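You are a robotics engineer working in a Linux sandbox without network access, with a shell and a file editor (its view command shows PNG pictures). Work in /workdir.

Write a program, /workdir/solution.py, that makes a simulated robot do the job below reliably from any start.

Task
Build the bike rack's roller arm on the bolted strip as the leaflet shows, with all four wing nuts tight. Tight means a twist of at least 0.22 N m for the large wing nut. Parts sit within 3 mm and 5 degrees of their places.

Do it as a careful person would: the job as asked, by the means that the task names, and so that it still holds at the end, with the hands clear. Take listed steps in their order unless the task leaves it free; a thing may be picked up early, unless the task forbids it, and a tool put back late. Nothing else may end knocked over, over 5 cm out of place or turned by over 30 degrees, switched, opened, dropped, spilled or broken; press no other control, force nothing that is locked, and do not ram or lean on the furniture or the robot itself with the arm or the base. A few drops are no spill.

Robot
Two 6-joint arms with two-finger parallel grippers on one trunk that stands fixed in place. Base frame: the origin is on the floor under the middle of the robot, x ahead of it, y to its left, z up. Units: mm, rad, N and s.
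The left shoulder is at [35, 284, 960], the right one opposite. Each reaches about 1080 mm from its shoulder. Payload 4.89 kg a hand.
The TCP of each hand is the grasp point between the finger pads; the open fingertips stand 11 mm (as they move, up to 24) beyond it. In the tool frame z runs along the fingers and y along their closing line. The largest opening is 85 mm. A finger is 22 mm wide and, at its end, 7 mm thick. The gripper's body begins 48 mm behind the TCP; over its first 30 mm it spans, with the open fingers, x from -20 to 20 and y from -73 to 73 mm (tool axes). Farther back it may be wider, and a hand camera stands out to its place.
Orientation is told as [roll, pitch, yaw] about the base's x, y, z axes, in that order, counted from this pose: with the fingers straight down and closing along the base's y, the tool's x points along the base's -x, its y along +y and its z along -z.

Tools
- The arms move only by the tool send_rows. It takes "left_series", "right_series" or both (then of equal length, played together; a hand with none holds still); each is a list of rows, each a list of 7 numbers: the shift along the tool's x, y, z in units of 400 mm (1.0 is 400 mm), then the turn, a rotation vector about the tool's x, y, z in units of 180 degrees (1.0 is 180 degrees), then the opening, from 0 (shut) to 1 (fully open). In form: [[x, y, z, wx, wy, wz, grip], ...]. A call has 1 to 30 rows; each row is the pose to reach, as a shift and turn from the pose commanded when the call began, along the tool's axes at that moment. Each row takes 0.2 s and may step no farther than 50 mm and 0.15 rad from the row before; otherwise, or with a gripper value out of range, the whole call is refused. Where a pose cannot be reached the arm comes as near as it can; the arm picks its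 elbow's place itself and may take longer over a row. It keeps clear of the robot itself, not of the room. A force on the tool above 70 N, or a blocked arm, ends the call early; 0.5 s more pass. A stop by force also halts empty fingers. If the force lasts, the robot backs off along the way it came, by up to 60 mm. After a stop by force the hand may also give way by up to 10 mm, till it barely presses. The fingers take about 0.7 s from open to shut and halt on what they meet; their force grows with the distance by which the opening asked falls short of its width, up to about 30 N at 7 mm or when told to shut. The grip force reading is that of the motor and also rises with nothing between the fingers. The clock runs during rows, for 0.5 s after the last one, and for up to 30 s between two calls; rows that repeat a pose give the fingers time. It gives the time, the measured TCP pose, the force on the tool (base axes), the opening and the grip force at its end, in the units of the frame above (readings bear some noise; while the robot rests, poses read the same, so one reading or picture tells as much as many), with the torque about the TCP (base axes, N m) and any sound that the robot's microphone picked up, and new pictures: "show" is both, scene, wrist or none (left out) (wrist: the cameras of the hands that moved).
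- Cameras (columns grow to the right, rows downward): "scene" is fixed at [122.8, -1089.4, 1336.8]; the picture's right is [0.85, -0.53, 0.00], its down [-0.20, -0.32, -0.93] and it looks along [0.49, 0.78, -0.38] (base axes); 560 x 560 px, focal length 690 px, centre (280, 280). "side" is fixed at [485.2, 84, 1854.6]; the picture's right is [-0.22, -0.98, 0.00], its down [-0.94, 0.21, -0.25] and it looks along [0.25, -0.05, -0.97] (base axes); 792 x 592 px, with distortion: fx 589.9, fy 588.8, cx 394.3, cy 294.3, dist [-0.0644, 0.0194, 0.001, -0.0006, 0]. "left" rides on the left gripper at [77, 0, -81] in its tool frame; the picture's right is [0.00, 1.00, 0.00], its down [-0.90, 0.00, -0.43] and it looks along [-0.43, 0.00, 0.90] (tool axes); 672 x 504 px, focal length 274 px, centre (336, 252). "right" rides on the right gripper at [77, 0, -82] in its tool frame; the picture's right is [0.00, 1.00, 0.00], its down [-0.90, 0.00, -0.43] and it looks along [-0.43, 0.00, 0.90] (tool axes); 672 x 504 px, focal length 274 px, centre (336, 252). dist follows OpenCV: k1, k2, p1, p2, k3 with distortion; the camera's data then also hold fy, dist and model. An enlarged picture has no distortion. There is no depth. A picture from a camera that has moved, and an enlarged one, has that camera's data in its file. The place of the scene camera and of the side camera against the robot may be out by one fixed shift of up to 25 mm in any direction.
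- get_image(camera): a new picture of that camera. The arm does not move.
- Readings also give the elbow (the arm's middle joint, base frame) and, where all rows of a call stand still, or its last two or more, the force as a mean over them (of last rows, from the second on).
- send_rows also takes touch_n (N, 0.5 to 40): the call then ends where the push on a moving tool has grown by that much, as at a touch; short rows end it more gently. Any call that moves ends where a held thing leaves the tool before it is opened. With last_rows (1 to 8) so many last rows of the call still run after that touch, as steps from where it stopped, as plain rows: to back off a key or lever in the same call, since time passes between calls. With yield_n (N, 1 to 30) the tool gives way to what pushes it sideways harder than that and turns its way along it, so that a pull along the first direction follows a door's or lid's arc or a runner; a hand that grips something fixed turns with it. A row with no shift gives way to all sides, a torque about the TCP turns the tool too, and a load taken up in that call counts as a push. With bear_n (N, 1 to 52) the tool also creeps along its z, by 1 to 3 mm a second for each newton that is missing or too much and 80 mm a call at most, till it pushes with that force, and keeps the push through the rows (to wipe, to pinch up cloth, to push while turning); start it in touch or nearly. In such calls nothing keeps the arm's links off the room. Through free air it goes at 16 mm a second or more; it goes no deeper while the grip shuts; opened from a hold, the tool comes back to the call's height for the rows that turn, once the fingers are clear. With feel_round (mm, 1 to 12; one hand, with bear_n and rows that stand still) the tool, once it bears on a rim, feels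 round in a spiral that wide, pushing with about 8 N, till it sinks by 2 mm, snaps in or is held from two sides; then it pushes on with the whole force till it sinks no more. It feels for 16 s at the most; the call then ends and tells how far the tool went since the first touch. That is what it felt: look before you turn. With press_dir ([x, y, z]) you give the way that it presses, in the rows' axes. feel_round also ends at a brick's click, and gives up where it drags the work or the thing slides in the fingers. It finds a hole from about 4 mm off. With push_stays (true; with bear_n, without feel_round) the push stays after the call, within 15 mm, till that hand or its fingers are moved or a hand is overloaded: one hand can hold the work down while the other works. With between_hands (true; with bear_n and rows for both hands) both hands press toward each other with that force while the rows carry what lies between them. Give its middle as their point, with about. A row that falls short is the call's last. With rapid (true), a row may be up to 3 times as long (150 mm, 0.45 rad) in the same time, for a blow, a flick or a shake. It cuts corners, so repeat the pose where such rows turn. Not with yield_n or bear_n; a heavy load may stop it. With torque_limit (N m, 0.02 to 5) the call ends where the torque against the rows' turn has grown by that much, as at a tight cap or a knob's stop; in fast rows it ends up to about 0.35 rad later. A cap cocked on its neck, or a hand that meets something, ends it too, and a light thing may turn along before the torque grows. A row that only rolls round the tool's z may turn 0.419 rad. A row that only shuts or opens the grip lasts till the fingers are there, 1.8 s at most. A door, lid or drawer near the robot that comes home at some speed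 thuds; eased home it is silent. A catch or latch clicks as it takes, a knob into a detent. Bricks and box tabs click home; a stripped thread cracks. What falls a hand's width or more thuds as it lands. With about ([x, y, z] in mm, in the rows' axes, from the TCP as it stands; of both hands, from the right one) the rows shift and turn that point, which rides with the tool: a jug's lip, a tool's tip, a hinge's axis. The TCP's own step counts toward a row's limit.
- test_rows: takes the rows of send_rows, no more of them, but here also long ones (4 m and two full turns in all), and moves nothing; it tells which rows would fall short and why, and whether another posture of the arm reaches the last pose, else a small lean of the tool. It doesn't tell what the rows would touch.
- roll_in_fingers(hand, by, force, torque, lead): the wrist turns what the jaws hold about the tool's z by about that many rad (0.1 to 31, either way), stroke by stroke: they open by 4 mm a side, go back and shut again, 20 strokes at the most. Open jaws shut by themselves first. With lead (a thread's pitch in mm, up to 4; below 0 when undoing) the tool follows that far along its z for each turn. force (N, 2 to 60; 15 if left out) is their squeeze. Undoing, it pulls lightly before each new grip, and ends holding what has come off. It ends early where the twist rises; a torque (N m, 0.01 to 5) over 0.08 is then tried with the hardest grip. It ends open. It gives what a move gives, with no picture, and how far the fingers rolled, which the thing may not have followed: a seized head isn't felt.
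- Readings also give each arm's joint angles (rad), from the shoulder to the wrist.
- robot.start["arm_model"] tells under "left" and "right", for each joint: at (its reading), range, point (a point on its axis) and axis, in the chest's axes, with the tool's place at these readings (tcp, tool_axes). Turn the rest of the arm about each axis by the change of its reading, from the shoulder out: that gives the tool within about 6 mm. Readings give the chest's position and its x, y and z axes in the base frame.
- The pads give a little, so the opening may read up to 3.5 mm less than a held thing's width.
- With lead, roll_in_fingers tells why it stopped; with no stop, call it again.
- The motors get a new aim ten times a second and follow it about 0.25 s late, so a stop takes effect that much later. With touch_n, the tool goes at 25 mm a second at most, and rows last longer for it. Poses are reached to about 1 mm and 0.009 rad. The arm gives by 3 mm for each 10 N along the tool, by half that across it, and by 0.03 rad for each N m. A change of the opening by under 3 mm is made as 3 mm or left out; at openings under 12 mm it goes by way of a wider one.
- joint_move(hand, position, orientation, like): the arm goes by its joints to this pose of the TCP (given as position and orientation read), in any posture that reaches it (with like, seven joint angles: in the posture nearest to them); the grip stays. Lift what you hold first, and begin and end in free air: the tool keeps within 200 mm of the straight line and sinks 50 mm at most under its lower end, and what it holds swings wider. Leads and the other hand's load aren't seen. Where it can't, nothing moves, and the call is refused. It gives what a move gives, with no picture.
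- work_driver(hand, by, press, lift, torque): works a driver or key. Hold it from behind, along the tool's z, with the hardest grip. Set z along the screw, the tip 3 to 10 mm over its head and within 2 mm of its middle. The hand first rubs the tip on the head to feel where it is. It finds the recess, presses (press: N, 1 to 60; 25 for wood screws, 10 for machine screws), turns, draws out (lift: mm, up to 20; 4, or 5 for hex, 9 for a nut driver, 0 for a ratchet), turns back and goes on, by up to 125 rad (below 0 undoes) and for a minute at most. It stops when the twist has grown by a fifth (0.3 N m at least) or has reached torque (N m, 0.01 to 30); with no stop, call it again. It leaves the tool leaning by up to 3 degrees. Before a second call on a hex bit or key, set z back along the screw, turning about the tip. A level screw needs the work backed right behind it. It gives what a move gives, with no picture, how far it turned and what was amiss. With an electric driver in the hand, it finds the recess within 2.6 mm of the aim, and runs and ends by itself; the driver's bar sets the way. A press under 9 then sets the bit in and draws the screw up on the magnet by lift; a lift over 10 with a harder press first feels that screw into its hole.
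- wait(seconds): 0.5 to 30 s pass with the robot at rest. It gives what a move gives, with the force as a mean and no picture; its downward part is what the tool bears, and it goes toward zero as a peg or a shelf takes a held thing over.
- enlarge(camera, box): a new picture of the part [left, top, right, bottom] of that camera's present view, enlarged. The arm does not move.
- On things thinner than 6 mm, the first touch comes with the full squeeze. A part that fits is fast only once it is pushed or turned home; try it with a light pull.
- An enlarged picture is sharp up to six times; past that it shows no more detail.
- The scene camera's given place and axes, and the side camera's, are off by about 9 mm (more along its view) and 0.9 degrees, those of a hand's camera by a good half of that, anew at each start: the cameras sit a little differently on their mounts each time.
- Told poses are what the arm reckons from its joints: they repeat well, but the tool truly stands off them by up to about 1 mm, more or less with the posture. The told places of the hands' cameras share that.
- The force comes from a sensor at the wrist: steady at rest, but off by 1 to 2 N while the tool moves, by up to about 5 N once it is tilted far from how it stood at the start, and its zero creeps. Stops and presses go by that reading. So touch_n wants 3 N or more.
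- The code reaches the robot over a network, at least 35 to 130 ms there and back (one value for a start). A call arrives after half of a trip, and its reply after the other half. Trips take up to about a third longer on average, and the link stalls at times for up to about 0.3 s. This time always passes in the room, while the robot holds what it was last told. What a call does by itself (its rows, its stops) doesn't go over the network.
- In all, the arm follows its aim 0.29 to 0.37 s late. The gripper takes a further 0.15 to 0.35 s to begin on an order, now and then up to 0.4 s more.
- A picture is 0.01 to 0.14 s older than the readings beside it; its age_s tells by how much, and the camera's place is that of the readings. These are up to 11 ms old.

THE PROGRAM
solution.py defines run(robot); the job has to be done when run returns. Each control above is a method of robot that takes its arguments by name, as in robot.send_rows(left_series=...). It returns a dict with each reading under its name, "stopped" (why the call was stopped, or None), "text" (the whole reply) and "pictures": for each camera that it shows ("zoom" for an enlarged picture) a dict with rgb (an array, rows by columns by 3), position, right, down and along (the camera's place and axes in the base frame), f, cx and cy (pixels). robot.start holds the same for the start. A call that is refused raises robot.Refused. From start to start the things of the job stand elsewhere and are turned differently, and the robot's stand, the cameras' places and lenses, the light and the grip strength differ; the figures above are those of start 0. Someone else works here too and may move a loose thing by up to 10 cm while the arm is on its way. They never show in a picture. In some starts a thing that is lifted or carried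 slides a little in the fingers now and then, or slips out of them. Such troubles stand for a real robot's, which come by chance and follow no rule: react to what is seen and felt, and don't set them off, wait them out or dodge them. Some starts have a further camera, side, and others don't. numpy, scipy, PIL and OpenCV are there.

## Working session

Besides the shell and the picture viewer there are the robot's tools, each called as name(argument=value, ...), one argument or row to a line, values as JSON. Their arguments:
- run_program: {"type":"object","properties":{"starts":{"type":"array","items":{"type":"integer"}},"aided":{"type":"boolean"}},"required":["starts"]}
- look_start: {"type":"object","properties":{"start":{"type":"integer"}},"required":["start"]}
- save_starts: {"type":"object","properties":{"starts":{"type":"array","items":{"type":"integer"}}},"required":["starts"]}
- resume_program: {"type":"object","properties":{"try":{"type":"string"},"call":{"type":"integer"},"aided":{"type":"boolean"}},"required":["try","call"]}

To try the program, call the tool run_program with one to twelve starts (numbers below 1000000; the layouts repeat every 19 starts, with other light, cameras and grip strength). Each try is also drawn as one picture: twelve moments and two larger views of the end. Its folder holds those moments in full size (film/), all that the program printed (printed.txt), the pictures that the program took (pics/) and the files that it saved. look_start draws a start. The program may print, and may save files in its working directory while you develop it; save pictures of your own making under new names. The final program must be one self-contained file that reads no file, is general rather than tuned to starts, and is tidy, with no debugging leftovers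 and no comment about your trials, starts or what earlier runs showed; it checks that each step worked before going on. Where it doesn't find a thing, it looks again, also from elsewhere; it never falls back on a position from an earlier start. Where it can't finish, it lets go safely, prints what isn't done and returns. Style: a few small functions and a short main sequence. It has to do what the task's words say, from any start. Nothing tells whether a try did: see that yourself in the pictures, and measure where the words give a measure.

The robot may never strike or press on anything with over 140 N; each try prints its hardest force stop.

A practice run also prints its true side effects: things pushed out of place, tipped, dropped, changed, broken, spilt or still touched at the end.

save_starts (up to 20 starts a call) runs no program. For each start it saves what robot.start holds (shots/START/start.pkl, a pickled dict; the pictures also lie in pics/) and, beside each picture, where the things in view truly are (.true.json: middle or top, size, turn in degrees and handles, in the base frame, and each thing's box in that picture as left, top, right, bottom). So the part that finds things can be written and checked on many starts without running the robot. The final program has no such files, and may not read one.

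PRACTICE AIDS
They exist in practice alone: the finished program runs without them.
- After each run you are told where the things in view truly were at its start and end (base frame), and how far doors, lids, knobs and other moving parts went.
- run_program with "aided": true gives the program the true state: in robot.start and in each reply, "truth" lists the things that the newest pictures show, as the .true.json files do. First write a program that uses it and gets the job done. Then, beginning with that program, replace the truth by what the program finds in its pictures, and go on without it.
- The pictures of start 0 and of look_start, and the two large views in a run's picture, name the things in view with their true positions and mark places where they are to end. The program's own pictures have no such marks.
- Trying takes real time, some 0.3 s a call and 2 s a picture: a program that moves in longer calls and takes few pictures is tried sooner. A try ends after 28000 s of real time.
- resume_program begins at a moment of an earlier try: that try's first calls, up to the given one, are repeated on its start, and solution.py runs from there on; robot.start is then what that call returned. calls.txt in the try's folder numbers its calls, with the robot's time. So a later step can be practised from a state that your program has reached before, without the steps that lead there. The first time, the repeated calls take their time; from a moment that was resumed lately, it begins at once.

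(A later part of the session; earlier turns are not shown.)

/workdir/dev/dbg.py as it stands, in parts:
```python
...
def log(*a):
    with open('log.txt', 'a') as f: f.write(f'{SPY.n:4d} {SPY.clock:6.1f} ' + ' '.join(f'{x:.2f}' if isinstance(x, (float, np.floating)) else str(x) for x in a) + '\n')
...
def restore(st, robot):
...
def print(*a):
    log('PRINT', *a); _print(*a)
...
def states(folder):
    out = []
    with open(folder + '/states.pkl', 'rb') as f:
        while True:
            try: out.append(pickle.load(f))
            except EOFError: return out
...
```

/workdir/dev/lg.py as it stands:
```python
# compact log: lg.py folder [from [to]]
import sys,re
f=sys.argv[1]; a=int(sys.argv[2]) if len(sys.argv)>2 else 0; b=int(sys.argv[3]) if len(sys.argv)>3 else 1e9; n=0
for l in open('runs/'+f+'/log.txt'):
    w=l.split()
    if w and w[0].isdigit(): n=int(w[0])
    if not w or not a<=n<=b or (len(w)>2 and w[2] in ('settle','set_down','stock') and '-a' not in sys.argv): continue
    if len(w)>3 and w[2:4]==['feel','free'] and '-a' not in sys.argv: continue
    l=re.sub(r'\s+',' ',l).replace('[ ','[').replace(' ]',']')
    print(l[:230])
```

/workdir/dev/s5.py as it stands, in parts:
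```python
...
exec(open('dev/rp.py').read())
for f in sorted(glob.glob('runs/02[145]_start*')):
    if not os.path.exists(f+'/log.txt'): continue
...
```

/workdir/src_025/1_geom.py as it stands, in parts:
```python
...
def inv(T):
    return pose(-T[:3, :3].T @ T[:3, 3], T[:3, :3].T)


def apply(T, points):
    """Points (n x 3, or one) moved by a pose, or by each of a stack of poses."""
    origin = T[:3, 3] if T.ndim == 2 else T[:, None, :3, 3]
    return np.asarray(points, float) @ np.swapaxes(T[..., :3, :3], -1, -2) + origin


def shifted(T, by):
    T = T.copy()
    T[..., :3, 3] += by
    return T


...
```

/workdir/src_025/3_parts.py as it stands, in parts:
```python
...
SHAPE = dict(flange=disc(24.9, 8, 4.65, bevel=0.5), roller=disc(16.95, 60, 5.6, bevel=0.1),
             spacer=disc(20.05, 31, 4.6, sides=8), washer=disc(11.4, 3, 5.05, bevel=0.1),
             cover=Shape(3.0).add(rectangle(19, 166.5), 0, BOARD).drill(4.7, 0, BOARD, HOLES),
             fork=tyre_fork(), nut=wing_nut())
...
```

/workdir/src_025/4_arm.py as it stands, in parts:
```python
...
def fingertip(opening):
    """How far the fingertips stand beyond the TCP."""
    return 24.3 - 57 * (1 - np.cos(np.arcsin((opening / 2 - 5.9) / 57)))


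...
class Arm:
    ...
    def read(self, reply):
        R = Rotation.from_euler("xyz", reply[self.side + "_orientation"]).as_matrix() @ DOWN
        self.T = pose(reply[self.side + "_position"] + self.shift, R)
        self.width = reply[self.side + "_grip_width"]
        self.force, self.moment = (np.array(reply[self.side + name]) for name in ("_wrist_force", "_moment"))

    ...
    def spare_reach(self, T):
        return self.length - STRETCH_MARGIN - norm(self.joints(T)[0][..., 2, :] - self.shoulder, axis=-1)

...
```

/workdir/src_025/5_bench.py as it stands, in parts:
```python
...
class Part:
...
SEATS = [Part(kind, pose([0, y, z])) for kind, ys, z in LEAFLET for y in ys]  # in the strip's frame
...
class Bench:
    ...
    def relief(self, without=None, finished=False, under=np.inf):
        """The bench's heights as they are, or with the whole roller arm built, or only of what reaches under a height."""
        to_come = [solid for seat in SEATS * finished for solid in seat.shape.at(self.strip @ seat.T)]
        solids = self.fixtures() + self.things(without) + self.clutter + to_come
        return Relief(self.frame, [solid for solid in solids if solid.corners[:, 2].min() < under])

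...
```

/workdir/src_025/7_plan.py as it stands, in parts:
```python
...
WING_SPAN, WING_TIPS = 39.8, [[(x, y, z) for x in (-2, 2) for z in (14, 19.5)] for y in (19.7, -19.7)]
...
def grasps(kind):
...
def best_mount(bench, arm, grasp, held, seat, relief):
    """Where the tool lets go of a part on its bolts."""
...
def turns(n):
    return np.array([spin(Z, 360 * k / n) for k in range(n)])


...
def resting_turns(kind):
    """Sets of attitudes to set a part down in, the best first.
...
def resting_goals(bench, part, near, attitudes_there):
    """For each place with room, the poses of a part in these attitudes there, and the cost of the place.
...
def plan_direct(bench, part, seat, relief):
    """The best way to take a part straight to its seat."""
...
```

```bash
cd /workdir; python3 dev/lg.py 025_start119 454 470; python3 dev/lg.py 025_start122 312 326; python3 dev/lg.py 025_start126 116 150; sed -n '463,468p' runs/025_start119/calls.txt | cut -c1-250
```

```text
 454 967.3 === seat 18 nut [141.5 110.] cpu 73 18:02:49 
 454 967.3 pick nut right cost 209 tilt 14 twist 97 open 54 grasp pinch40L relay 
 458 979.4 locate nut 26 0.76 d[0.2 -0. 0.4] a[-0.1 0.1 -0.] at [-127.7 -278.8 7.7] r-18 e1 
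 460 983.8 locate nut 7 0.75 d[-0.2 0.2 0.] a[0.3 -0.3 0.2] at [-127.9 -278.6 7.8] r-18 e0 
 462 987.0 feel touch left [0. 0.5 2.3] F [1.1 -0.9 -0.1] 
 463 988.4 shut 39.90 F [0.9 -0.2 2.2] 
 463 988.4 picked True w 39.90 of 39.80 
 466 998.4 hold True tight 0.58 broad 0.63 d[-1.1 0.2 -0.3] a[-1.5 0.4 1.2] w 39.90 
 467 1001.9 PRINT Trying again: the nut left the fingers. 
 313 682.7 locate nut 26 0.77 d[-1.2 -0.6 -0.6] a[-0.1 -0.4 0.3] at [-143.1 -114.6 7.8] r-18 e-0 
 315 687.2 locate nut 7 0.75 d[0. 0.1 0.2] a[-0.3 -0.8 -0.6] at [-143.1 -114.6 8.] r-19 e0 
 319 692.9 feel touch left [-0. 0.2 2.] F [-0.9 -0.9 0.7] 
 320 694.4 shut 40.00 F [-0.7 -0.5 2.2] 
 320 694.4 picked True w 40.00 of 39.80 
 323 705.1 hold True tight 0.65 broad 0.65 d[-0.2 0. -0.4] a[-0.5 -1.2 0.5] w 40.00 
 324 708.2 PRINT Trying again: the nut left the fingers. 
 116 263.3 seated 0.4 0.88 d[0.1 -0.1 0.4] a[0. 0.1 -0.] 
 116 263.3 === seat 6 spacer [45. 15.] cpu 37 17:42:08 
 116 263.3 pick spacer right cost 9 tilt 1 twist 10 open 51 grasp 0 
 121 278.6 locate spacer 26 0.89 d[-0.9 0.2 0.4] a[0.1 0.4 0.] at [84.6 -354.2 15.7] r-0 e90 
 123 282.3 locate spacer 7 0.85 d[0.2 0.2 0.] a[0. -0.1 -0.1] at [84.8 -354. 15.7] r-0 e90 
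 124 284.9 shut 36.80 F [-0.7 0.4 0.2] 
 124 284.9 picked True w 36.80 of 37 
 125 288.7 SOUND heard: thud 
 125 288.7 PRINT Trying again: the spacer left the fingers. 
 130 291.4 pick spacer right cost 9 tilt 0 twist -2 open 51 grasp 0 
 133 298.4 locate spacer 26 0.84 d[-0.2 0.1 0.5] a[0.3 -0.1 0.2] at [59.3 -189. 15.9] r-0 e90 
 135 302.1 locate spacer 7 0.85 d[0. 0.2 -0.1] a[0.1 -0. -0.1] at [59.3 -188.9 15.8] r-0 e90 
 136 303.9 shut 36.80 F [-0.3 0.2 -0.3] 
 136 303.9 picked True w 36.80 of 37 
 137 307.6 PRINT Trying again: the spacer left the fingers. 
 143 319.3 pick spacer right cost 15 tilt 1 twist -1 open 51 grasp 0 
 147 332.0 locate spacer 26 0.09 d[0. 0. 0.] a[0. 0. 0.] at [-110.1 -398.7 15.] r-0 e89 
 147 332.0 PRINT Trying again: the spacer is not where it was. 
463 988.4 s send_rows
464 993.3 s send_rows
465 998.4 s send_rows
466 998.4 s enlarge
467 1001.9 s send_rows
468 1007.2 s send_rows
```

```bash
cd /workdir; python3 dev/lg.py 025_start126 212 300 -a | grep -v "settle\|feel free" | cut -c1-210
```

```text
 214 487.3 seated 0.1 0.81 d[-0.2 0. 0.1] a[0. -0.4 0.4] 
 214 487.3 === seat 10 spacer [-45. 61.] cpu 61 17:47:03 
 214 487.3 PRINT Trying again: no spacer can be taken. 
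 219 493.2 stock 0.3s lacks ['nut'] clutter 10 co0.92 wa0.90 wa0.89 wa0.86 wa0.83 nu0.54 nu0.77 nu0.65 nu0.52 sp0.85 
 219 493.2 pick spacer right cost 239 tilt 19 twist -14 open 47 grasp 11 relay 
 222 499.1 locate spacer 26 0.82 d[-0.2 0.4 -0.6] a[0.1 -0.1 0.1] at [56.2 -19.1 18.8] r0 e-0 
 225 508.8 shut 38.90 F [-0.2 -0.1 2.6] 
 225 508.8 picked True w 38.90 of 37 
 225 508.8 set_down 
 228 519.3 hold False tight 0.64 broad 0.87 d[-0.2 -0. 3.1] a[-0.7 -2.3 -0.9] w 37.30 
 228 519.3 PRINT Trying again: there is no room for the spacer. 
 228 519.3 set_down 
 229 521.4 SOUND heard: thud 
 230 525.5 SOUND heard: thud, thud, thud 
 236 534.4 stock 0.2s lacks ['spacer', 'nut'] clutter 10 co0.92 wa0.90 wa0.89 wa0.86 wa0.83 nu0.54 nu0.77 nu0.65 nu0.52 
 236 534.4 odd 2.5s spacer 0.60 [84. 151. 46.] t90 
 236 534.4 stock 0.2s lacks ['nut'] clutter 10 co0.92 wa0.90 wa0.89 wa0.86 wa0.83 nu0.54 nu0.77 nu0.65 nu0.52 sp0.60 
 236 534.4 pick spacer left cost 82 tilt 60 twist 84 open 51 grasp 3 
 239 545.2 locate spacer 26 0.72 d[13.7 -1.2 -1.] a[-17. -15.9 -88.5] at [97.6 150.1 44.9] r-21 e1 
 239 545.2 picked False w 51.30 of 37 
 239 545.2 pick spacer left cost 209 tilt 25 twist 14 open 51 grasp 11 relay 
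 242 554.4 locate spacer 26 0.51 d[-21.7 -1.2 5.1] a[-21.9 -27.1 -4.8] at [75.9 148.9 50.] r-38 e-26 
 242 554.4 picked False w 51.30 of 37 
 242 554.4 pick spacer left cost 210 tilt 4 twist -165 open 51 grasp 10 relay 
 246 567.6 locate spacer 26 0.21 d[0. 0. 0.] a[0. 0. 0.] at [75.9 148.9 50.] r-38 e-26 
 246 567.6 PRINT Trying again: the spacer is not where it was. 
 252 578.2 stock 0.2s lacks ['spacer', 'nut'] clutter 10 co0.92 wa0.90 wa0.89 wa0.86 wa0.83 nu0.54 nu0.77 nu0.65 nu0.52 
 252 578.2 odd 2.8s spacer 0.58 [91. 151. 45.] t90 
 252 578.2 stock 0.2s lacks ['nut'] clutter 10 co0.93 wa0.90 wa0.89 wa0.86 wa0.83 nu0.54 nu0.77 nu0.65 nu0.52 sp0.58 
 252 578.2 pick spacer left cost 81 tilt 60 twist 85 open 51 grasp 3 
 255 588.8 locate spacer 26 0.72 d[6.8 -0.7 -1.7] a[-17.5 -12.4 -88.7] at [97.9 150. 43.5] r-19 e3 
 255 588.8 picked False w 51.30 of 37 
 255 588.8 pick spacer left cost 203 tilt 22 twist 14 open 51 grasp 11 relay 
 258 598.0 locate spacer 26 0.50 d[-12.9 1.6 0.5] a[15.4 14.1 87.7] at [85. 151.6 44.] r0 e3 
 258 598.0 picked False w 51.30 of 37 
 258 598.0 pick spacer left cost 130 tilt 63 twist 82 open 51 grasp 3 
 261 607.3 locate spacer 26 0.74 d[12.7 -1.3 0.] a[-16.6 -18.2 -87.4] at [97.7 150.2 44.] r-22 e1 
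 261 607.3 picked False w 51.30 of 37 
 261 607.3 pick spacer left cost 207 tilt 26 twist 14 open 51 grasp 11 relay 
 264 616.6 locate spacer 26 0.55 d[-15.4 -0.8 6.] a[17.3 -20.6 3.9] at [82.2 149.4 50.] r-5 e-19 
 264 616.6 picked False w 51.30 of 37 
 264 616.6 pick spacer left cost 234 tilt 5 twist -165 open 51 grasp 11 relay 
 268 629.9 locate spacer 26 0.57 d[21.9 -1.1 -4.2] a[-33. -14.4 79.] at [104.1 148.2 45.8] r-36 e-7 
 268 629.9 picked False w 51.30 of 37 
 268 629.9 pick spacer left cost 103 tilt 38 twist -77 open 51 grasp 6 
 271 639.4 locate spacer 26 0.56 d[-0.2 21.2 5.3] a[-54.2 -20.4 7.9] at [103.9 169.4 51.1] r-34 e48 
 271 639.4 picked False w 51.30 of 37 
 271 639.4 pick spacer right cost 38 tilt 42 twist -51 open 51 grasp 0 
 276 656.4 locate spacer 26 0.38 d[0. 0. 0.] a[0. 0. 0.] at [103.9 169.4 51.1] r-34 e48 
 276 656.4 PRINT Trying again: the spacer is not where it was. 
 283 670.9 stock 0.2s lacks ['spacer', 'nut'] clutter 10 co0.93 wa0.90 wa0.89 wa0.86 wa0.83 nu0.54 nu0.77 nu0.65 nu0.52 
 283 670.9 odd 3.2s spacer 0.70 [-4. 90. 33.] t89 
 283 670.9 stock 0.2s lacks ['nut'] clutter 10 co0.93 wa0.90 wa0.89 wa0.86 wa0.83 nu0.54 nu0.77 nu0.65 nu0.52 sp0.70 
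 283 670.9 pick spacer right cost 406 tilt 1 twist 67 open 45 grasp 14 relay 
 287 688.8 locate spacer 26 0.56 d[-4.6 -1.2 -1.2] a[-1.7 -6.6 0.9] at [-8.3 88.5 32.3] r2 e8 
 290 698.2 shut 0.00 F [-0.7 0.8 0.3] 
 291 699.9 PRINT Trying again: the fingers missed the spacer. 
 298 713.2 stock 0.3s lacks ['spacer', 'nut'] clutter 10 co0.93 wa0.90 wa0.89 wa0.86 wa0.83 nu0.54 nu0.77 nu0.65 nu0.52 
 298 713.2 odd 4.5s spacer 
```

View /workdir/runs/025_start126/film.png

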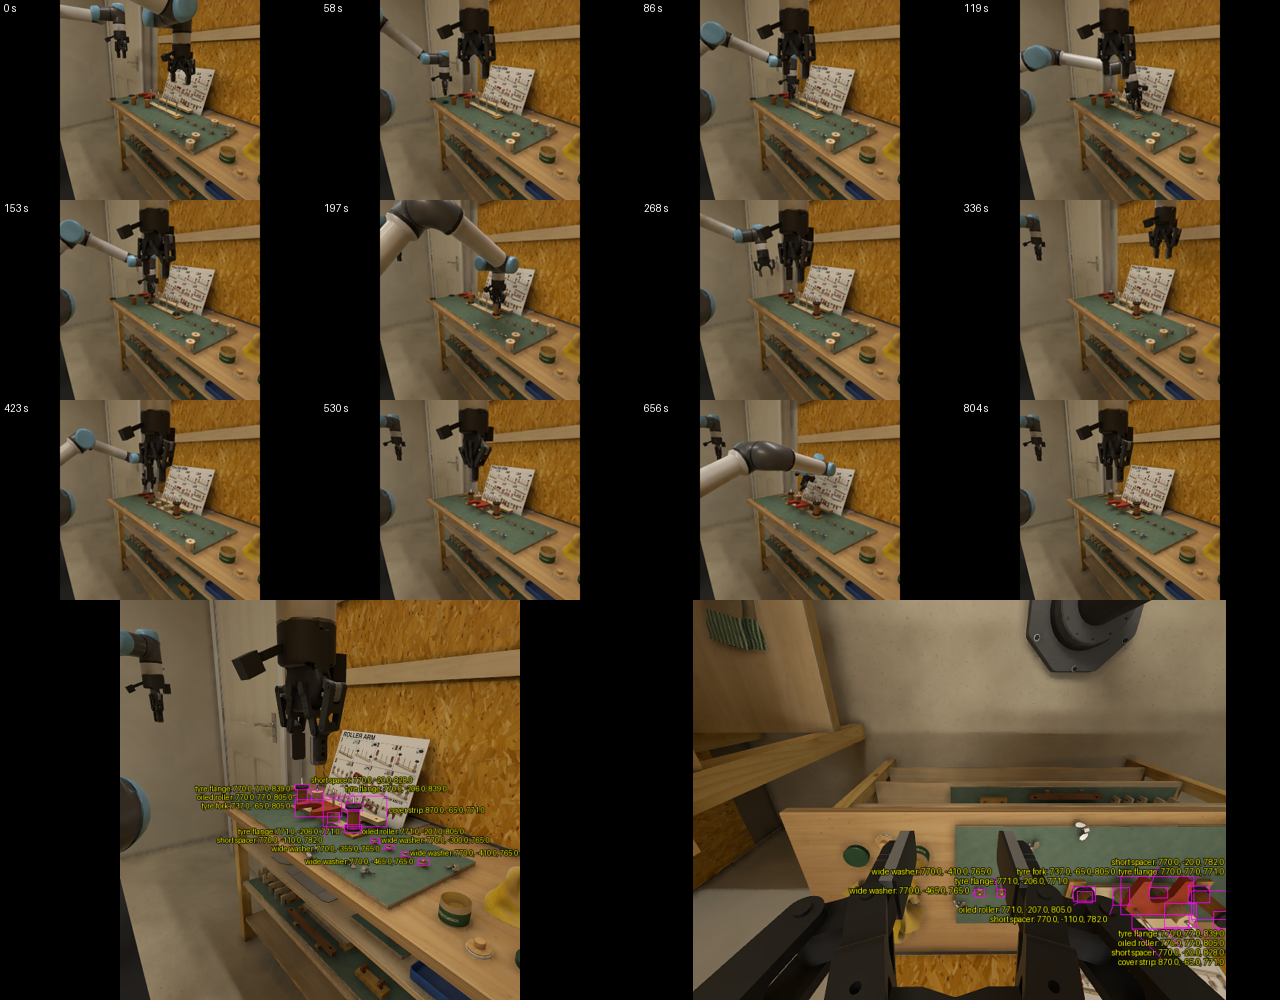

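```bash
cd /workdir; python3 dev/sum.py runs/018_start10 | tail -n 6 | cut -c1-400; cat > dev/c6.py <<'E'
exec(open('dev/rp.py').read())
f=sys.argv[1]; S=[s for s in states('runs/'+f) if s['tag']=='fill']; b=restore(S[16],None)
print(b.frame[:3,3],b.strip[:3,3],[(a.shoulder,a.length,a.offset,a.wrist,a.hand,a.shift) for a in b.arms])
R=b.relief(); g=grasps('nut')[0]
for seat in SEATS[16:]:
    for arm in b.arms:
        tools=b.strip@seat.T@turns(24)@g.T
        print(seat.T[1,3],arm.side,'spare',arm.spare_reach(tools)[0].round(1),arm.spare_reach(shifted(tools,13*Z))[0].round(1),arm.spare_reach(shifted(tools,30*Z))[0].round(1),'mount',best_mount(b,arm,g,inv(g.T),seat,R).cost)
seat=SEATS[16]
for p in b.loose:
    if p.kind=='nut':
        R=b.relief(p); near=(p.centre+2*apply(b.strip,seat.T[:3,3]))/3
        print(apply(inv(b.frame),p.centre).round(),[(apply(inv(b.frame),goals[0][:3,3]).round()[:2].tolist(),round(c),plan_direct(b,Part('nut',goals[0]),seat,R).cost) for goals,c in resting_goals(b,p,near,resting_turns('nut')[0])])
E
OMP_NUM_THREADS=1 timeout 500 python3 dev/c6.py 025_start124;  OMP_NUM_THREADS=1 timeout 500 python3 dev/c6.py 018_start10 | head -9
```

```text
19nu@555/1301 Rnut18R12 l.77r-18e1 l.80 w-0.5 h.84 T4.6 l.84r-18e0 Rnut19R40L l.72r-18e0 l.75 w+0.5 h.48! h.62 l.77r-0e90 Rnut0 l.77r-1e89 l.74 w+0.3 h.75 b.79 T2.5 stop [T 39.9deg M0.33] 
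20tr@657/1534 [T 1.2deg M0.55] 
20tr@665/1556 [T 0.6deg M0.39] 
20tr@671/1568 [T 6.9deg M0.34] 
20tr@683/1593 [T 1.7deg M0.36] <The roller arm is built and its wing n#689> 
21st@689/1604 END
[870.12 -14.99 752.19] [871.77 -14.92 752.25] [(array([ 60. , 420.1, 959.9]), np.float64(817.0213286892804), np.float64(-133.96526000000003), np.float64(100.04450999999997), np.float64(242.05636329814445), array([0., 0., 0.])), (array([  60. , -419.9,  959.9]), np.float64(816.9349409396452), np.float64(134.05859), np.float64(100.00267000000008), np.float64(242.12286745424524), array([ 0.65, -0.69, -0.45]))]
45.0 left spare 2.6 -0.3 -4.3 mount inf
45.0 right spare -24.8 -27.5 -31.4 mount inf
-45.0 left spare -38.7 -41.4 -45.3 mount inf
-45.0 right spare 15.6 12.7 8.6 mount 15.212140345071528
141.5 left spare 38.7 35.7 31.5 mount 15.020837711623821
141.5 right spare -75.4 -78.0 -81.7 mount inf
-141.5 left spare -90.1 -92.6 -96.3 mount inf
-141.5 right spare 50.6 47.5 43.2 mount 15.223844522996016
[-159.  -48.    8.] [([-128.0, 175.0], 19, inf), ([-150.0, -150.0], 21, inf), ([-150.0, 25.0], 23, inf), ([-150.0, -50.0], 25, inf), ([-128.0, 250.0], 26, inf), ([-150.0, 100.0], 26, inf), ([-128.0, -225.0], 26, inf), ([-62.0, 275.0], 27, inf)]
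[-112. -399.    8.] [([-128.0, -175.0], 14, inf), ([-128.0, -250.0], 19, inf), ([-84.0, -300.0], 22, inf), ([70.0, -325.0], 26, inf), ([-150.0, -325.0], 26, inf), ([-84.0, -375.0], 29, inf), ([-150.0, 25.0], 30, inf), ([-128.0, 175.0], 30, inf)]
[  -3. -450.    8.] [([-128.0, -175.0], 16, inf), ([-84.0, -275.0], 19, inf), ([-150.0, -250.0], 21, inf), ([70.0, -325.0], 23, inf), ([-128.0, -325.0], 25, inf), ([70.0, -250.0], 28, inf), ([70.0, -400.0], 30, inf), ([-128.0, 175.0], 33, inf)]
[ -79. -449.    8.] [([-128.0, -175.0], 14, inf), ([-128.0, -250.0], 18, inf), ([-84.0, -300.0], 20, inf), ([70.0, -325.0], 24, inf), ([-150.0, -325.0], 25, inf), ([70.0, -250.0], 29, inf), ([70.0, -400.0], 31, inf), ([-150.0, 25.0], 32, inf)]
[869.33 -14.75 751.6 ] [865.77 -15.08 752.21] [(array([ 60., 420., 960.]), np.float64(816.9900747785986), np.float64(-134.01342), np.float64(99.99792999999995), np.float64(241.99827547251735), array([0., 0., 0.])), (array([  60., -420.,  960.]), np.float64(817.0525324957633), np.float64(134.04273999999998), np.float64(99.98216000000002), np.float64(242.02359859913042), array([-1.73,  0.4 , -0.7 ]))]
45.0 left spare 9.0 6.1 2.1 mount 18.890756811370817
45.0 right spare -18.3 -21.1 -25.0 mount inf
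-45.0 left spare -34.7 -37.5 -41.3 mount inf
-45.0 right spare 20.1 17.1 13.0 mount 15.290152687961458
141.5 left spare 48.0 44.9 40.7 mount 15.1093815045035
141.5 right spare -66.9 -69.6 -73.3 mount inf
-141.5 left spare -88.5 -91.1 -94.8 mount inf
-141.5 right spare 52.6 49.5 45.2 mount 15.142842521446617
```

```bash
cd /workdir; for s in 121 130; do c=$(grep "could not be lined" runs/025_start$s/log.txt | awk '{print $1}'); python3 dev/lg.py 025_start$s $((c-16)) $((c+22)) | cut -c1-190; echo; done
```

```text
 24 72.8 hold True tight 0.76 broad 0.76 d[0.2 0.1 -0.1] a[0.7 0. 0.] w 50.00 
 24 72.8 bolts 0.84 d[-0.8 -1.2 0.1] a[0. 0. 0.] total d[-0.8 -1.2 0.1] a[0. 0. 0.] 
 27 79.3 feel touch left [0.4 0. 49.2] F [-0.1 -0.2 1.3] 
 28 81.2 feel touch left [0.4 0.1 49.2] F [-0.6 -0.3 1.2] 
 29 83.3 feel touch left [-0. -0.1 49.2] F [-0.1 0. 0.9] 
 30 85.2 feel touch left [-0.2 -0.2 49.2] F [-0.1 -0.2 0.9] 
 33 91.8 seated 1.1 0.79 d[-0. -0. 1.1] a[0.1 -0.2 -0.] 
 33 91.8 === seat 1 flange [-141.5 15.] cpu 38 17:39:20 
 33 91.8 pick flange left cost 32 tilt 13 twist 12 open 64 grasp 2 
 36 97.7 locate flange 26 0.67 d[0.5 -0.5 -0.6] a[-2.6 2.6 2.] at [-54.7 303.3 3.3] r0 e89 
 38 102.1 locate flange 7 0.59 d[-0.1 -0.3 0.6] a[0. 0.4 3.4] at [-54.8 303.1 3.9] r0 e89 
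 40 105.8 shut 50.00 F [-0.2 0. 0.7] 
 40 105.8 picked True w 50.00 of 50 
 40 105.8 PRINT Trying again: the flange could not be lined up with its bolt. 
 42 109.8 hold True tight 0.68 broad 0.68 d[0.3 -0.4 -0.3] a[0.4 -0.6 0.1] w 50.00 
 43 114.6 feel touch left [-0.1 0.1 5.5] F [0. -0.4 1.4] 
 46 117.7 locate flange 20 0.64 d[0.3 1. -0.1] a[0.6 0.9 -1.2] at [-83.6 351.1 3.4] r1 e89 
 51 121.3 pick flange left cost 41 tilt 16 twist -32 open 64 grasp 2 
 54 128.3 locate flange 26 0.66 d[-0.1 -1.5 0.1] a[-0.1 -0.7 -1.7] at [-10.2 387.6 3.6] r1 e89 
 56 132.6 locate flange 7 0.65 d[0.3 -0.3 -0.6] a[-1.4 -0.4 -0.8] at [-9.9 387.3 3.1] r-0 e90 
 58 136.3 shut 49.30 F [0.1 0. -0.2] 
 58 136.3 picked True w 49.30 of 50 
 61 146.3 hold True tight 0.82 broad 0.83 d[-0.2 0.1 -0.] a[0.3 -0.5 0.1] w 49.30 
 61 146.3 bolts 0.77 d[-1.2 -0.2 0.1] a[0. -0. -0.] total d[-2. -1.4 0.2] a[0. -0. 0.] 

 92 228.0 locate flange 7 0.87 d[0.1 0.1 -0.2] a[0.1 0.1 1.9] at [35.1 443.7 4.6] r-0 e90 
 94 231.3 shut 49.60 F [-0.6 0.2 0.8] 
 94 231.3 picked True w 49.60 of 50 
 96 236.1 hold True tight 0.82 broad 0.82 d[-0.1 0. 0.1] a[-0.2 -0.1 0.] w 49.60 
 96 236.1 bolts 0.93 d[-0.9 -1.1 0.1] a[-0. 0. 0.] total d[-0.1 -0.4 0.3] a[-0. 0. 0.] 
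 101 244.9 seated 0.4 0.87 d[0.1 0.4 0.4] a[0. -0.1 0.] 
 101 244.9 === seat 5 flange [-141.5 83.] cpu 37 17:42:09 
 101 244.9 pick flange left cost 42 tilt 29 twist -4 open 64 grasp 4 
 104 250.6 locate flange 26 0.85 d[1.5 -0.5 1.6] a[0.3 0.5 -0.8] at [-119.9 451.2 5.2] r0 e89 
 106 254.8 locate flange 7 0.88 d[-0.1 -0.1 -0.] a[0.1 0.2 -0.8] at [-120. 451.2 5.2] r0 e90 
 108 258.1 shut 50.00 F [0. -0.2 1.3] 
 108 258.1 picked True w 50.00 of 50 
 108 258.1 PRINT Trying again: the flange could not be lined up with its bolt. 
 110 261.5 hold True tight 0.96 broad 0.96 d[0.1 0. 0.2] a[-0. -0.2 -0.1] w 50.00 
 111 266.2 feel touch left [0.5 -0.4 5.7] F [-0.8 -1.2 2.6] 
 114 269.2 locate flange 20 0.85 d[0.1 -0.2 1.5] a[0.1 -0.5 -1.1] at [-127.4 399.4 5.] r0 e90 
 119 272.6 pick flange right cost 58 tilt 15 twist -129 open 64 grasp 2 
 124 287.3 locate flange 26 0.73 d[1.9 1.2 0.1] a[-0.8 0.1 0.5] at [-125.5 400.6 5.1] r-1 e89 
 126 291.6 locate flange 7 0.74 d[-0. 0.2 -0.3] a[0.5 0.3 -1.2] at [-125.5 400.8 4.8] r-0 e90 
 128 294.9 shut 50.00 F [0.4 -0.3 -0.2] 
 128 294.9 picked True w 50.00 of 50 
 130 301.3 hold True tight 0.89 broad 0.89 d[-0.1 -0.1 0.1] a[0.3 -0.2 0.1] w 50.00 
 130 301.3 bolts 0.89 d[0.8 0.7 0.] a[-0. 0. -0.] total d[0.8 0.3 0.3] a[-0. 0. 0.] 
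```

```bash
cd /workdir; python3 dev/lg.py 025_start125 274 356 -a | grep -v "settle\|feel free\|odd [0-9.]*s nut $" | cut -c1-200;  python3 dev/lg.py 025_start125 408 419 -a | cut -c1-200; python3 dev/lg.py 025_start125 717 821 -a | grep -v "settle\|feel free\|odd [0-9.]*s nut $" | cut -c1-200
```

```text
 274 591.2 locate nut 26 0.76 d[-2.7 0.1 -1.] a[-0.3 -18.4 0.3] at [-148.4 -431.1 7.7] r18 e0 
 274 591.2 picked False w 53.70 of 39.80 
 274 591.2 pick nut right cost 161 tilt 13 twist -1 open 54 grasp pinch40L relay 
 277 601.1 locate nut 26 0.73 d[-0.2 -0. 0.2] a[-0.4 -0.2 -0.2] at [-150.3 -264.9 8.5] r-18 e-0 
 279 605.7 locate nut 7 0.74 d[0.3 0. -0.1] a[-0.7 1.1 -0.9] at [-149.9 -264.9 8.5] r-18 e1 
 282 611.3 shut 40.50 F [-1.8 1.8 8.] 
 282 611.3 picked True w 40.50 of 39.80 
 282 611.3 set_down 
 284 617.7 hold True tight 0.48 broad 0.62 d[-1.8 -0.3 0.7] a[-3.1 -2.9 3.2] w 40.50 
 285 622.9 feel touch left [-0.1 -0.2 3.2] F [-1. 1.5 0.5] 
 288 626.0 locate nut 20 0.71 d[3.9 -3.9 0.4] a[0. 0.1 -0.1] at [-124.2 -179.1 11.4] r-0 e90 
 288 626.0 pick nut right cost 37 tilt 0 twist 36 open 30 grasp 0 
 291 634.3 locate nut 26 0.71 d[-0.6 -0.2 -0.2] a[0.5 -0.5 0.1] at [-124.8 -179.3 11.2] r1 e89 
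 293 638.7 locate nut 7 0.15 d[0. 0. 0.] a[0. 0. 0.] at [-124.8 -179.3 11.2] r1 e89 
 293 638.7 PRINT Trying again: the nut is not where it was. 
 298 643.1 stock 7.2s lacks ['nut'] clutter 12 nu0.72/84 nu0.50 nu0.76 nu0.50 
 303 675.0 stock 1.1s lacks ['nut'] clutter 13 nu0.72/84 nu0.50 nu0.76 nu0.60 
 308 707.9 stock 3.8s lacks ['nut'] clutter 11 nu0.77 nu0.48 nu0.76 nu0.60 
 313 740.7 stock 0.2s lacks ['nut'] clutter 11 nu0.77 nu0.48 nu0.76 nu0.60 
 318 774.6 stock 4.3s lacks ['nut'] clutter 11 nu0.77 nu0.51 nu0.76 nu0.60 
 324 813.6 stock 0.1s lacks ['nut'] clutter 11 nu0.77 nu0.51 nu0.76 nu0.60 
 329 844.6 stock 0.1s lacks ['nut'] clutter 11 nu0.77 nu0.51 nu0.76 nu0.60 
 334 870.7 stock 0.1s lacks ['nut'] clutter 11 nu0.77 nu0.51 nu0.76 nu0.60 
 339 891.2 stock 0.1s lacks ['nut'] clutter 11 nu0.77 nu0.51 nu0.76 nu0.60 
 339 891.2 pick nut left cost 123 tilt 29 twist -99 open 30 grasp 4 relay 
 343 903.6 locate nut 26 0.58 d[-0.5 0. -0.5] a[-0.2 1.5 -0.3] at [-67.6 -104.6 10.3] r3 e87 
 345 907.8 locate nut 7 0.63 d[-0. -0.1 -0.2] a[1. -1.8 -0.] at [-67.7 -104.6 10.1] r1 e89 
 346 909.5 shut 16.70 F [-2.3 0.5 1.9] 
 346 909.5 picked True w 16.70 of 16.50 
 346 909.5 set_down 
 349 918.4 hold True tight 0.69 broad 0.70 d[0.5 -0.4 0.3] a[-0.2 -2.5 -0.1] w 16.70 
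 350 923.3 feel touch left [0.2 0.1 5.3] F [-0.5 -1.7 -1.2] 
 353 926.4 locate nut 20 0.68 d[0. 0.2 -0.7] a[-1.4 -0.3 0.4] at [-149.9 150.3 10.3] r1 e89 
 353 926.4 pick nut left cost 36 tilt 1 twist -0 open 30 grasp 0 
 356 931.4 locate nut 26 0.73 d[-0.8 0.4 0.7] a[0.9 -0.5 -0.5] at [-150.7 150.6 11.] r1 e89 
 408 1056.9 === seat 17 nut [-45. 110.] cpu 365 18:03:47 
 408 1056.9 pick nut right cost 194 tilt 14 twist 22 open 54 grasp pinch40 relay 
 412 1071.5 locate nut 26 0.71 d[-0.1 -0.5 -1.3] a[2.1 1. -2.7] at [12.8 -470.7 -2.3] r20 e1 
 413 1076.5 feel free left [0.5 -0.4 -0.] F [-0.8 0.7 0.3] 
 414 1076.5 locate nut 7 0.71 d[0.1 0. 0.] a[1.1 0.2 0.2] at [12.9 -470.6 -2.3] r21 e1 
 415 1077.9 settle 1 [-0.3 0.2 0.1] 0.26 
 416 1080.3 shut 27.30 F [-1.4 4.7 12.5] 
 417 1083.0 PRINT Trying again: the fingers missed the nut. 
 717 2098.9 === seat 19 nut [-141.5 110.] cpu 925 18:32:49 
 717 2098.9 pick nut right cost 279 tilt 18 twist 59 open 26 grasp 5 relay 
 721 2109.5 locate nut 26 0.64 d[-0.1 -5.4 -0.4] a[-1.5 1. 1.] at [-198.3 -415.2 2.9] r-20 e1 
 723 2113.9 locate nut 7 0.68 d[-0.4 -0.5 -0.5] a[-0.5 0.5 -0.5] at [-198.7 -415.7 2.4] r-20 e1 
 726 2118.3 shut 0.00 F [-1. 0. 1.2] 
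 727 2119.9 PRINT Trying again: the fingers missed the nut. 
 732 2124.5 stock 8.0s lacks ['nut'] clutter 10 nu0.50 
 737 2157.8 stock 0.2s lacks [] clutter 12 nu0.80 
 737 2157.8 PRINT Trying again: no nut can be taken. 
 742 2161.7 stock 2.2s lacks ['nut'] clutter 10 nu0.47 
 747 2195.0 stock 0.2s lacks [] clutter 12 nu0.66/86 
 747 2195.0 pick nut right cost 263 tilt 22 twist 56 open 26 grasp 5 relay 
 750 2201.4 locate nut 26 0.66 d[-1.8 -2.3 -0.1] a[3.4 2.3 0.7] at [-198.1 -414.7 2.4] r-20 e-0 
 752 2206.0 locate nut 7 0.80 d[0.7 0.4 -4.9] a[0.9 -0.5 -0.4] at [-197.4 -414.3 -2.5] r-19 e-0 
 752 2206.0 picked False w 25.90 of 11.70 
 752 2206.0 PRINT Trying again: no nut can be taken. 
 757 2211.3 stock 2.4s lacks ['nut'] clutter 11 nu0.51 
 762 2244.6 stock 0.2s lacks [] clutter 13 nu0.70/87 
 762 2244.6 pick nut right cost 296 tilt 24 twist 59 open 22 grasp 5 relay 
 765 2251.0 locate nut 26 0.61 d[-2. -1.4 3.3] a[3.9 1.3 0.] at [-198.5 -414.3 3.] r-19 e-0 
 767 2255.8 locate nut 7 0.62 d[-1.4 -0.8 1.1] a[-1.3 1.6 -2.9] at [-200. -415.2 4.1] r-21 e0 
 771 2261.2 shut 0.00 F [-2.4 1.5 3.9] 
 772 2262.8 PRINT Trying again: the fingers missed the nut. 
 777 2267.6 stock 7.9s lacks ['nut'] clutter 13 nu0.57/57 
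 782 2300.9 stock 4.5s lacks ['nut'] clutter 16 nu0.51/51 
 787 2334.0 stock 4.6s lacks ['nut'] clutter 11 nu0.51/51 
 792 2368.4 stock 0.2s lacks [] clutter 13 nu0.60/52 
 792 2368.4 pick nut right cost 279 tilt 40 twist -118 open 26 grasp 6 relay 
 796 2378.8 locate nut 26 0.66 d[-0.2 -0.6 -2.1] a[0.8 0.6 0.6] at [-206.1 -411.8 -2.1] r10 e-37 
 798 2384.0 locate nut 7 0.82 d[-0. -1.2 -2.6] a[-2.5 -1.4 -0.4] at [-206.1 -413.1 -4.7] r9 e-40 
 802 2389.3 shut 0.00 F [-1.5 0.3 1.] 
 803 2390.9 PRINT Trying again: the fingers missed the nut. 
 809 2399.7 stock 2.6s lacks ['nut'] clutter 10 nu0.54/47 
 814 2433.0 stock 4.2s lacks ['nut'] clutter 12 nu0.58/47 
 819 2465.9 stock 0.2s lacks [] clutter 13 nu0.58/47 
 819 2465.9 PRINT Trying again: no nut can be taken. 
 819 2465.9 PRINT Not done: no nut could be put on. Still to do: nut. 
 821 2472.2 END 
```

```bash
cd /workdir; cat dev/v2.py; OMP_NUM_THREADS=1 timeout 200 python3 dev/v2.py 025_start125:721 025_start125:723 025_start125:750 025_start125:752 025_start125:767 025_start125:798 025_start125:412 025_start125:414; python3 dev/lg.py 025_start125 524 545 -a | cut -c1-200
```

```text
# v2.py folder:call[p] ... : draw looks with fits from several runs
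exec(open('dev/rp.py').read())
ims=[]
for a in sys.argv[1:]:
    f,c=a.split(':'); folder='runs/'+f; S=states(folder); plain=c.endswith('p'); c=int(c.rstrip('p'))
    st=[s for s in S if s['call']==c and 'view' in s and s['tag']!='stock'][-1]
    b,arm,v=scene(folder,st); items=[]
    if st['tag']=='locate': p=b.loose[st['index']]; items=[(p.shape,p.T)]
    elif st['tag']=='seated': items=[(SEATS[min(st['mounted'],19)].shape,st['found'])]
    else:
        items=[(arm.load.shape,arm.T@arm.held)]
        if st['tag']=='bolts': items.append((bolt_tips(bolts_of(SEATS[st['mounted']])),b.strip))
    im=draw(v,[] if plain else items); im=cv2.resize(im,(448,336),interpolation=cv2.INTER_AREA); ims.append(label(im,f"{a} {st['tag']}"))
sheet(ims,3 if len(ims)>4 or len(ims)==3 else 2)
 526 1538.1 locate nut 26 0.75 d[-0.2 -0.3 -0.3] a[0.1 -0.8 0.1] at [-146.2 -415.6 7.5] r19 e0 
 527 1542.7 feel free left [-0.1 -0.8 0.1] F [-0.1 0.6 1.4] 
 528 1542.7 locate nut 7 0.75 d[-0.1 -0.1 0.4] a[-0.3 0.3 0.4] at [-146.4 -415.6 7.9] r18 e0 
 531 1546.3 settle 3 [0.4 -0.2 0.] 0.14 
 532 1548.3 feel touch left [0.5 -0.2 2.2] F [0. 0.1 1.8] 
 533 1550.6 shut 40.00 F [-0.6 0.7 3.5] 
 533 1550.6 picked True w 40.00 of 39.80 
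 533 1550.6 set_down 
 534 1552.9 SOUND heard: thud 
 534 1552.9 PRINT Trying again: the nut left the fingers. 
 539 1559.1 stock 7.1s lacks ['nut'] clutter 11 nu0.77 nu0.46 nu0.53 
 539 1559.1 odd 21.5s nut 
 544 1590.9 stock 3.8s lacks ['nut'] clutter 14 nu0.77 nu0.54 nu0.68/85 
 544 1590.9 odd 28.4s nut 
```

View /workdir/tmp/s1.png

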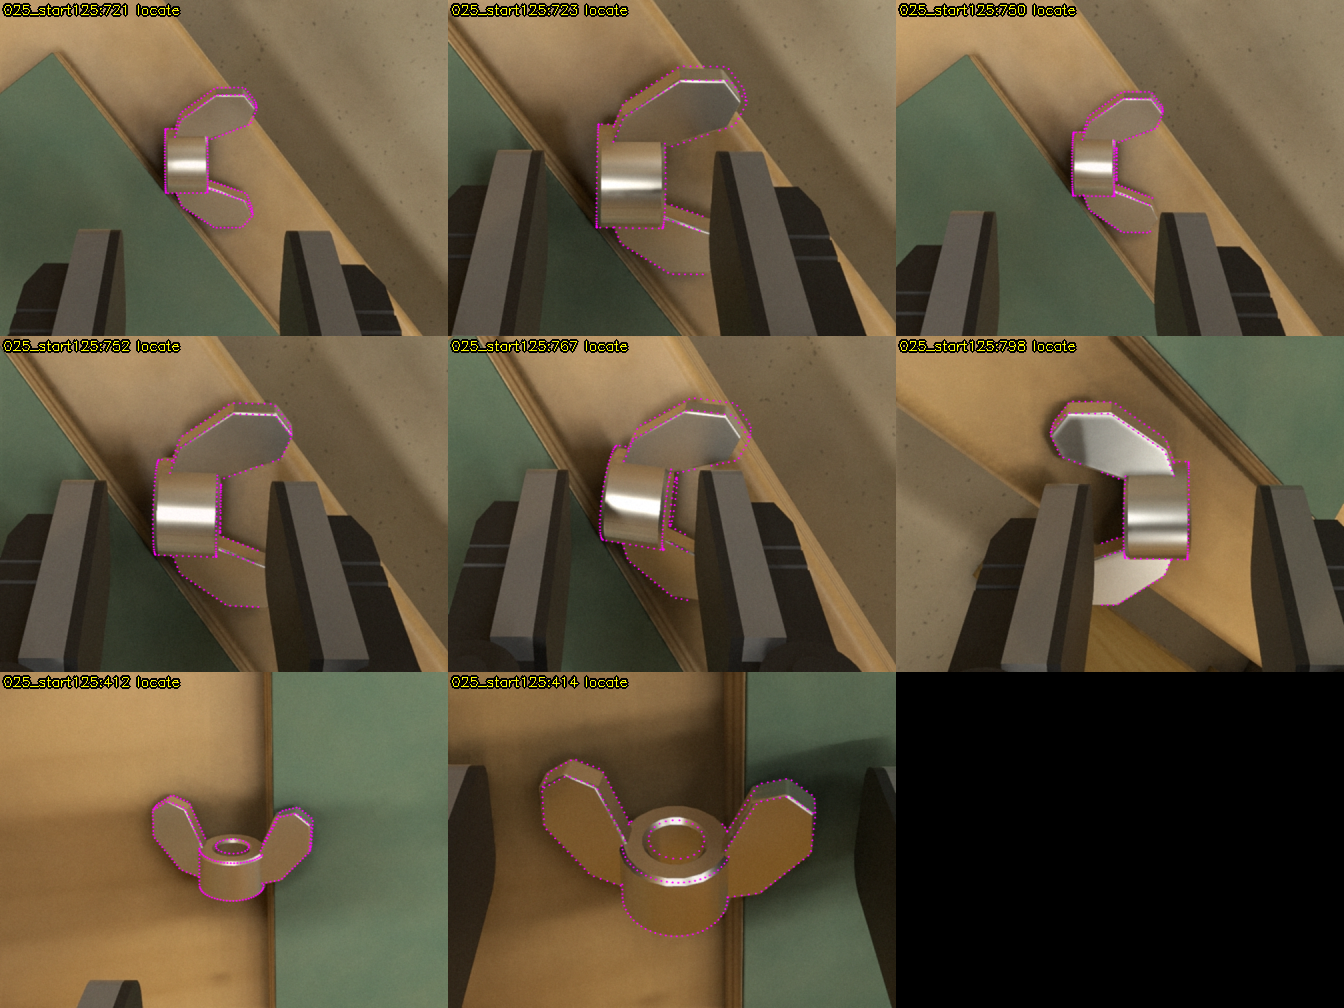

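```bash
cd /workdir; cat > dev/w1.py <<'E'
exec(open('dev/rp.py').read())
# wing-grasp relays: duration, shift seen at the hold check, spot, outcome
for f in sorted(glob.glob('runs/02[145]_start*')):
    if not os.path.exists(f+'/log.txt'): continue
    L=[l for l in open(f+'/log.txt') if l.split() and l.split()[0].isdigit()]; S=None
    for i,l in enumerate(L):
        w=l.split()
        if w[2:4]==['picked','True'] and w[7]=='39.80':
            t0=float(w[1]); out=''; h=None
            for m in L[i+1:i+12]:
                v=m.split()
                if v[2]=='hold' and h is None: h=(int(v[0]),float(v[1])-t0,m[m.index('d['):m.index(' w ')],v[5])
                if 'PRINT' in m: out=m[m.index('PRINT')+6:-1]+' at %.1f'%(float(v[1])-t0); break
                if v[2]=='locate': out='ok %s %s'%(v[5],v[-1]); break
            if h and 'DROP' not in out:
                S=S or states(f); st=[s for s in S if s['tag']=='hold' and s['call']==h[0]][0]; a=st['arms'][st['side']=='right']
                P=apply(inv(st['frame'])@a['T']@a['held'],SHAPE['nut'].centre); tips=apply(a['held'],WING_TIPS)
                ov=np.minimum(fingertip(WING_SPAN)-tips[...,2],11-abs(tips[...,0])).max(1)
                print(f[9:],w[0],'w',w[5],'%.0fs'%h[1],h[3],h[2].replace('  ',' '),P.round(),'overlap',ov.round(1),out)
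E
OMP_NUM_THREADS=1 timeout 500 python3 dev/w1.py | cut -c1-170 | awk '{ if ($0 !~ /ok 0\.[6-9]/ || NR%4==0) print }'; OMP_NUM_THREADS=1 timeout 200 python3 dev/v2.py 025_start119:460 025_start119:466 025_start122:315 025_start122:323
```

```text
start104 521 w 40.00 10s 0.59 d[-0. -0. -0.3] a[-1.4 -0.6 1.6] [-105. -151.   81.] overlap [3.5 5.3] ok 0.72 e89
start5136 701 w 40.00 9s 0.74 d[ 0.1 0.1 -0.4] a[0.3 2. 0.2] [ 92. 150.  76.] overlap [6.6 4.1] ok 0.82 e1
start5138 662 w 40.00 6s 0.66 d[-0.7 0.1 -0.1] a[-0.9 -0.3 0.8] [-151.  -50.   76.] overlap [5.7 3.5] ok 0.75 e89
start5141 833 w 40.00 8s 0.64 d[-0.3 0.2 -0. ] a[-0.4 0.6 0.1] [-107. -125.   79.] overlap [3.3 6.3] ok 0.76 e89
start5141 1027 w 40.00 8s 0.64 d[-0. -0.2 -0.1] a[ 0.8 -1.2 -0.5] [ -85. -250.   81.] overlap [5.5 3.3] ok 0.73 e90
start5142 630 w 40.00 6s 0.64 d[-0.5 0.  0.2] a[ 1.2 -0.2 0.1] [-150.  -25.   80.] overlap [9.  8.5] Trying again: the nut left the fingers. at 9.3
start5142 772 w 40.40 6s 0.58 d[-1.6 -0.2 0.1] a[-0.4 -0.4 1. ] [-108. -127.   77.] overlap [5.9 3.4] ok 0.67 e90
start5145 25 w 40.10 6s 0.56 d[0.6 0.1 0.3] a[ 0.3 2.3 -0. ] [-61. -99.  81.] overlap [4.4 4.1] ok 0.65 e90
start5145 983 w 40.10 6s 0.52 d[-0.6 -0.1 -0.4] a[ 0.8 -2.1 -1.3] [ -84. -250.   80.] overlap [5.1 2.9] ok 0.68 e89
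start5146 1115 w 39.90 6s 0.61 d[-0.3 0.1 0.2] a[-0.7 0.2 0.3] [-106. -150.   78.] overlap [9.  9.2] ok 0.81 e90
start95 300 w 40.00 8s 0.57 d[-0.2 -0. -0.3] a[-0.8 -1.2 1.3] [-106. -125.   80.] overlap [5.7 3.6] ok 0.73 e89
start96 284 w 40.00 6s 0.68 d[-0.4 -0. -0.2] a[-1.1 -0.5 1.3] [-150. -200.   80.] overlap [5.9 3.9] ok 0.71 e90
start97 350 w 40.00 6s 0.61 d[-0.8 0.1 -0.2] a[-1.1 -1.2 0.9] [-105. -200.   80.] overlap [5.9 3.9] ok 0.69 e90
start98 312 w 40.10 8s 0.54 d[-1.1 -0.2 0.1] a[ 1.2 -0.6 -1.3] [-106. -125.   80.] overlap [2.7 4.6] ok 0.67 e89
start99 308 w 40.00 9s 0.67 d[-0.3 -0.1 -0.2] a[ 0.3 -1.3 -0.6] [-150.  -75.   80.] overlap [3.  5.5] ok 0.74 e89
start99 536 w 40.00 10s 0.79 d[ 0.4 0.1 -0.4] a[0.1 2.2 0.5] [-106. -150.   83.] overlap [4.7 2.1] ok 0.70 e89
start108 552 w 40.00 9s 0.59 d[ 0.  0.1 -0.5] a[-0.9 -1.1 0.9] [-128. -176.   81.] overlap [3.2 5.4] ok 0.76 e90
start109 510 w 40.10 8s 0.54 d[-2.1 -0.2 1.3] a[-3.4 -5.2 2.5] [ -85. -275.   77.] overlap [3.2 3.6] ok 0.69 e89
start113 531 w 40.10 9s 0.59 d[ 0.1 0. -0.4] a[-0.7 -2.  0.6] [-107. -250.   81.] overlap [3.1 5.4] ok 0.71 e90
start5023 522 w 39.90 9s 0.63 d[-0.4 0. -0.2] a[ 1.2 -2.1 -1.4] [-128.  175.   81.] overlap [3.9 2. ] ok 0.70 e89
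start5025 586 w 40.00 8s 0.52 d[-2.5 -0.1 1.9] a[ 2. -4.3 -1.6] [-129. -175.   77.] overlap [2.8 1.5] ok 0.73 e90
start119 463 w 39.90 10s 0.58 d[-1.1 0.2 -0.3] a[-1.5 0.4 1.2] [-127. -175.   80.] overlap [3.3 5. ] Trying again: the nut left the fingers. at 13.5
start119 524 w 39.90 6s 0.58 d[ 0.3 -0.2 -0.1] a[ 0.9 -1.2 -1.1] [-128.  175.   81.] overlap [5.6 3.4] ok 0.74 e90
start120 527 w 40.00 6s 0.65 d[-0.4 -0.1 -0. ] a[ 1. -1.4 -0.9] [-150. -150.   80.] overlap [5.5 3.5] ok 0.72 e89
start121 513 w 40.10 9s 0.68 d[-0.  0.1 -0.2] a[ 1. -1.9 -0.9] [-128.  175.   81.] overlap [4.3 2.3] ok 0.69 e89
start122 320 w 40.00 11s 0.65 d[-0.2 0. -0.4] a[-0.5 -1.2 0.5] [-128. -176.   81.] overlap [3.6 6. ] Trying again: the nut left the fingers. at 13.8
start122 458 w 40.00 9s 0.64 d[-0.6 0.2 -0.3] a[-0.9 -1.1 0.8] [-127. -174.   79.] overlap [3.6 5.7] ok 0.75 e90
start124 490 w 39.70 14s 0.73 d[ 1.8 -0.2 0.1] a[-0.7 -0.2 1.3] [  71. -324.   74.] overlap [0.3 3.3] ok 0.79 e1
start125 282 w 40.50 6s 0.48 d[-1.8 -0.3 0.7] a[-3.1 -2.9 3.2] [-127. -175.   76.] overlap [3.9 4.5] ok 0.71 e90
start129 388 w 40.00 10s 0.47 d[-3.6 -0.1 2.5] a[ 2.9 -6.4 -1.9] [-128. -175.   76.] overlap [2.  1.3] ok 0.72 e90
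start130 446 w 40.00 8s 0.67 d[-0.6 0.1 -0.4] a[ 0.6 -1.4 -0.3] [-149. -150.   82.] overlap [6.4 4. ] ok 0.68 e89
start131 360 w 40.00 10s 0.50 d[-2.4 -0.1 1.6] a[ 2.3 -5.4 -2.5] [-130. -175.   75.] overlap [2.8 1.7] ok 0.75 e90
```

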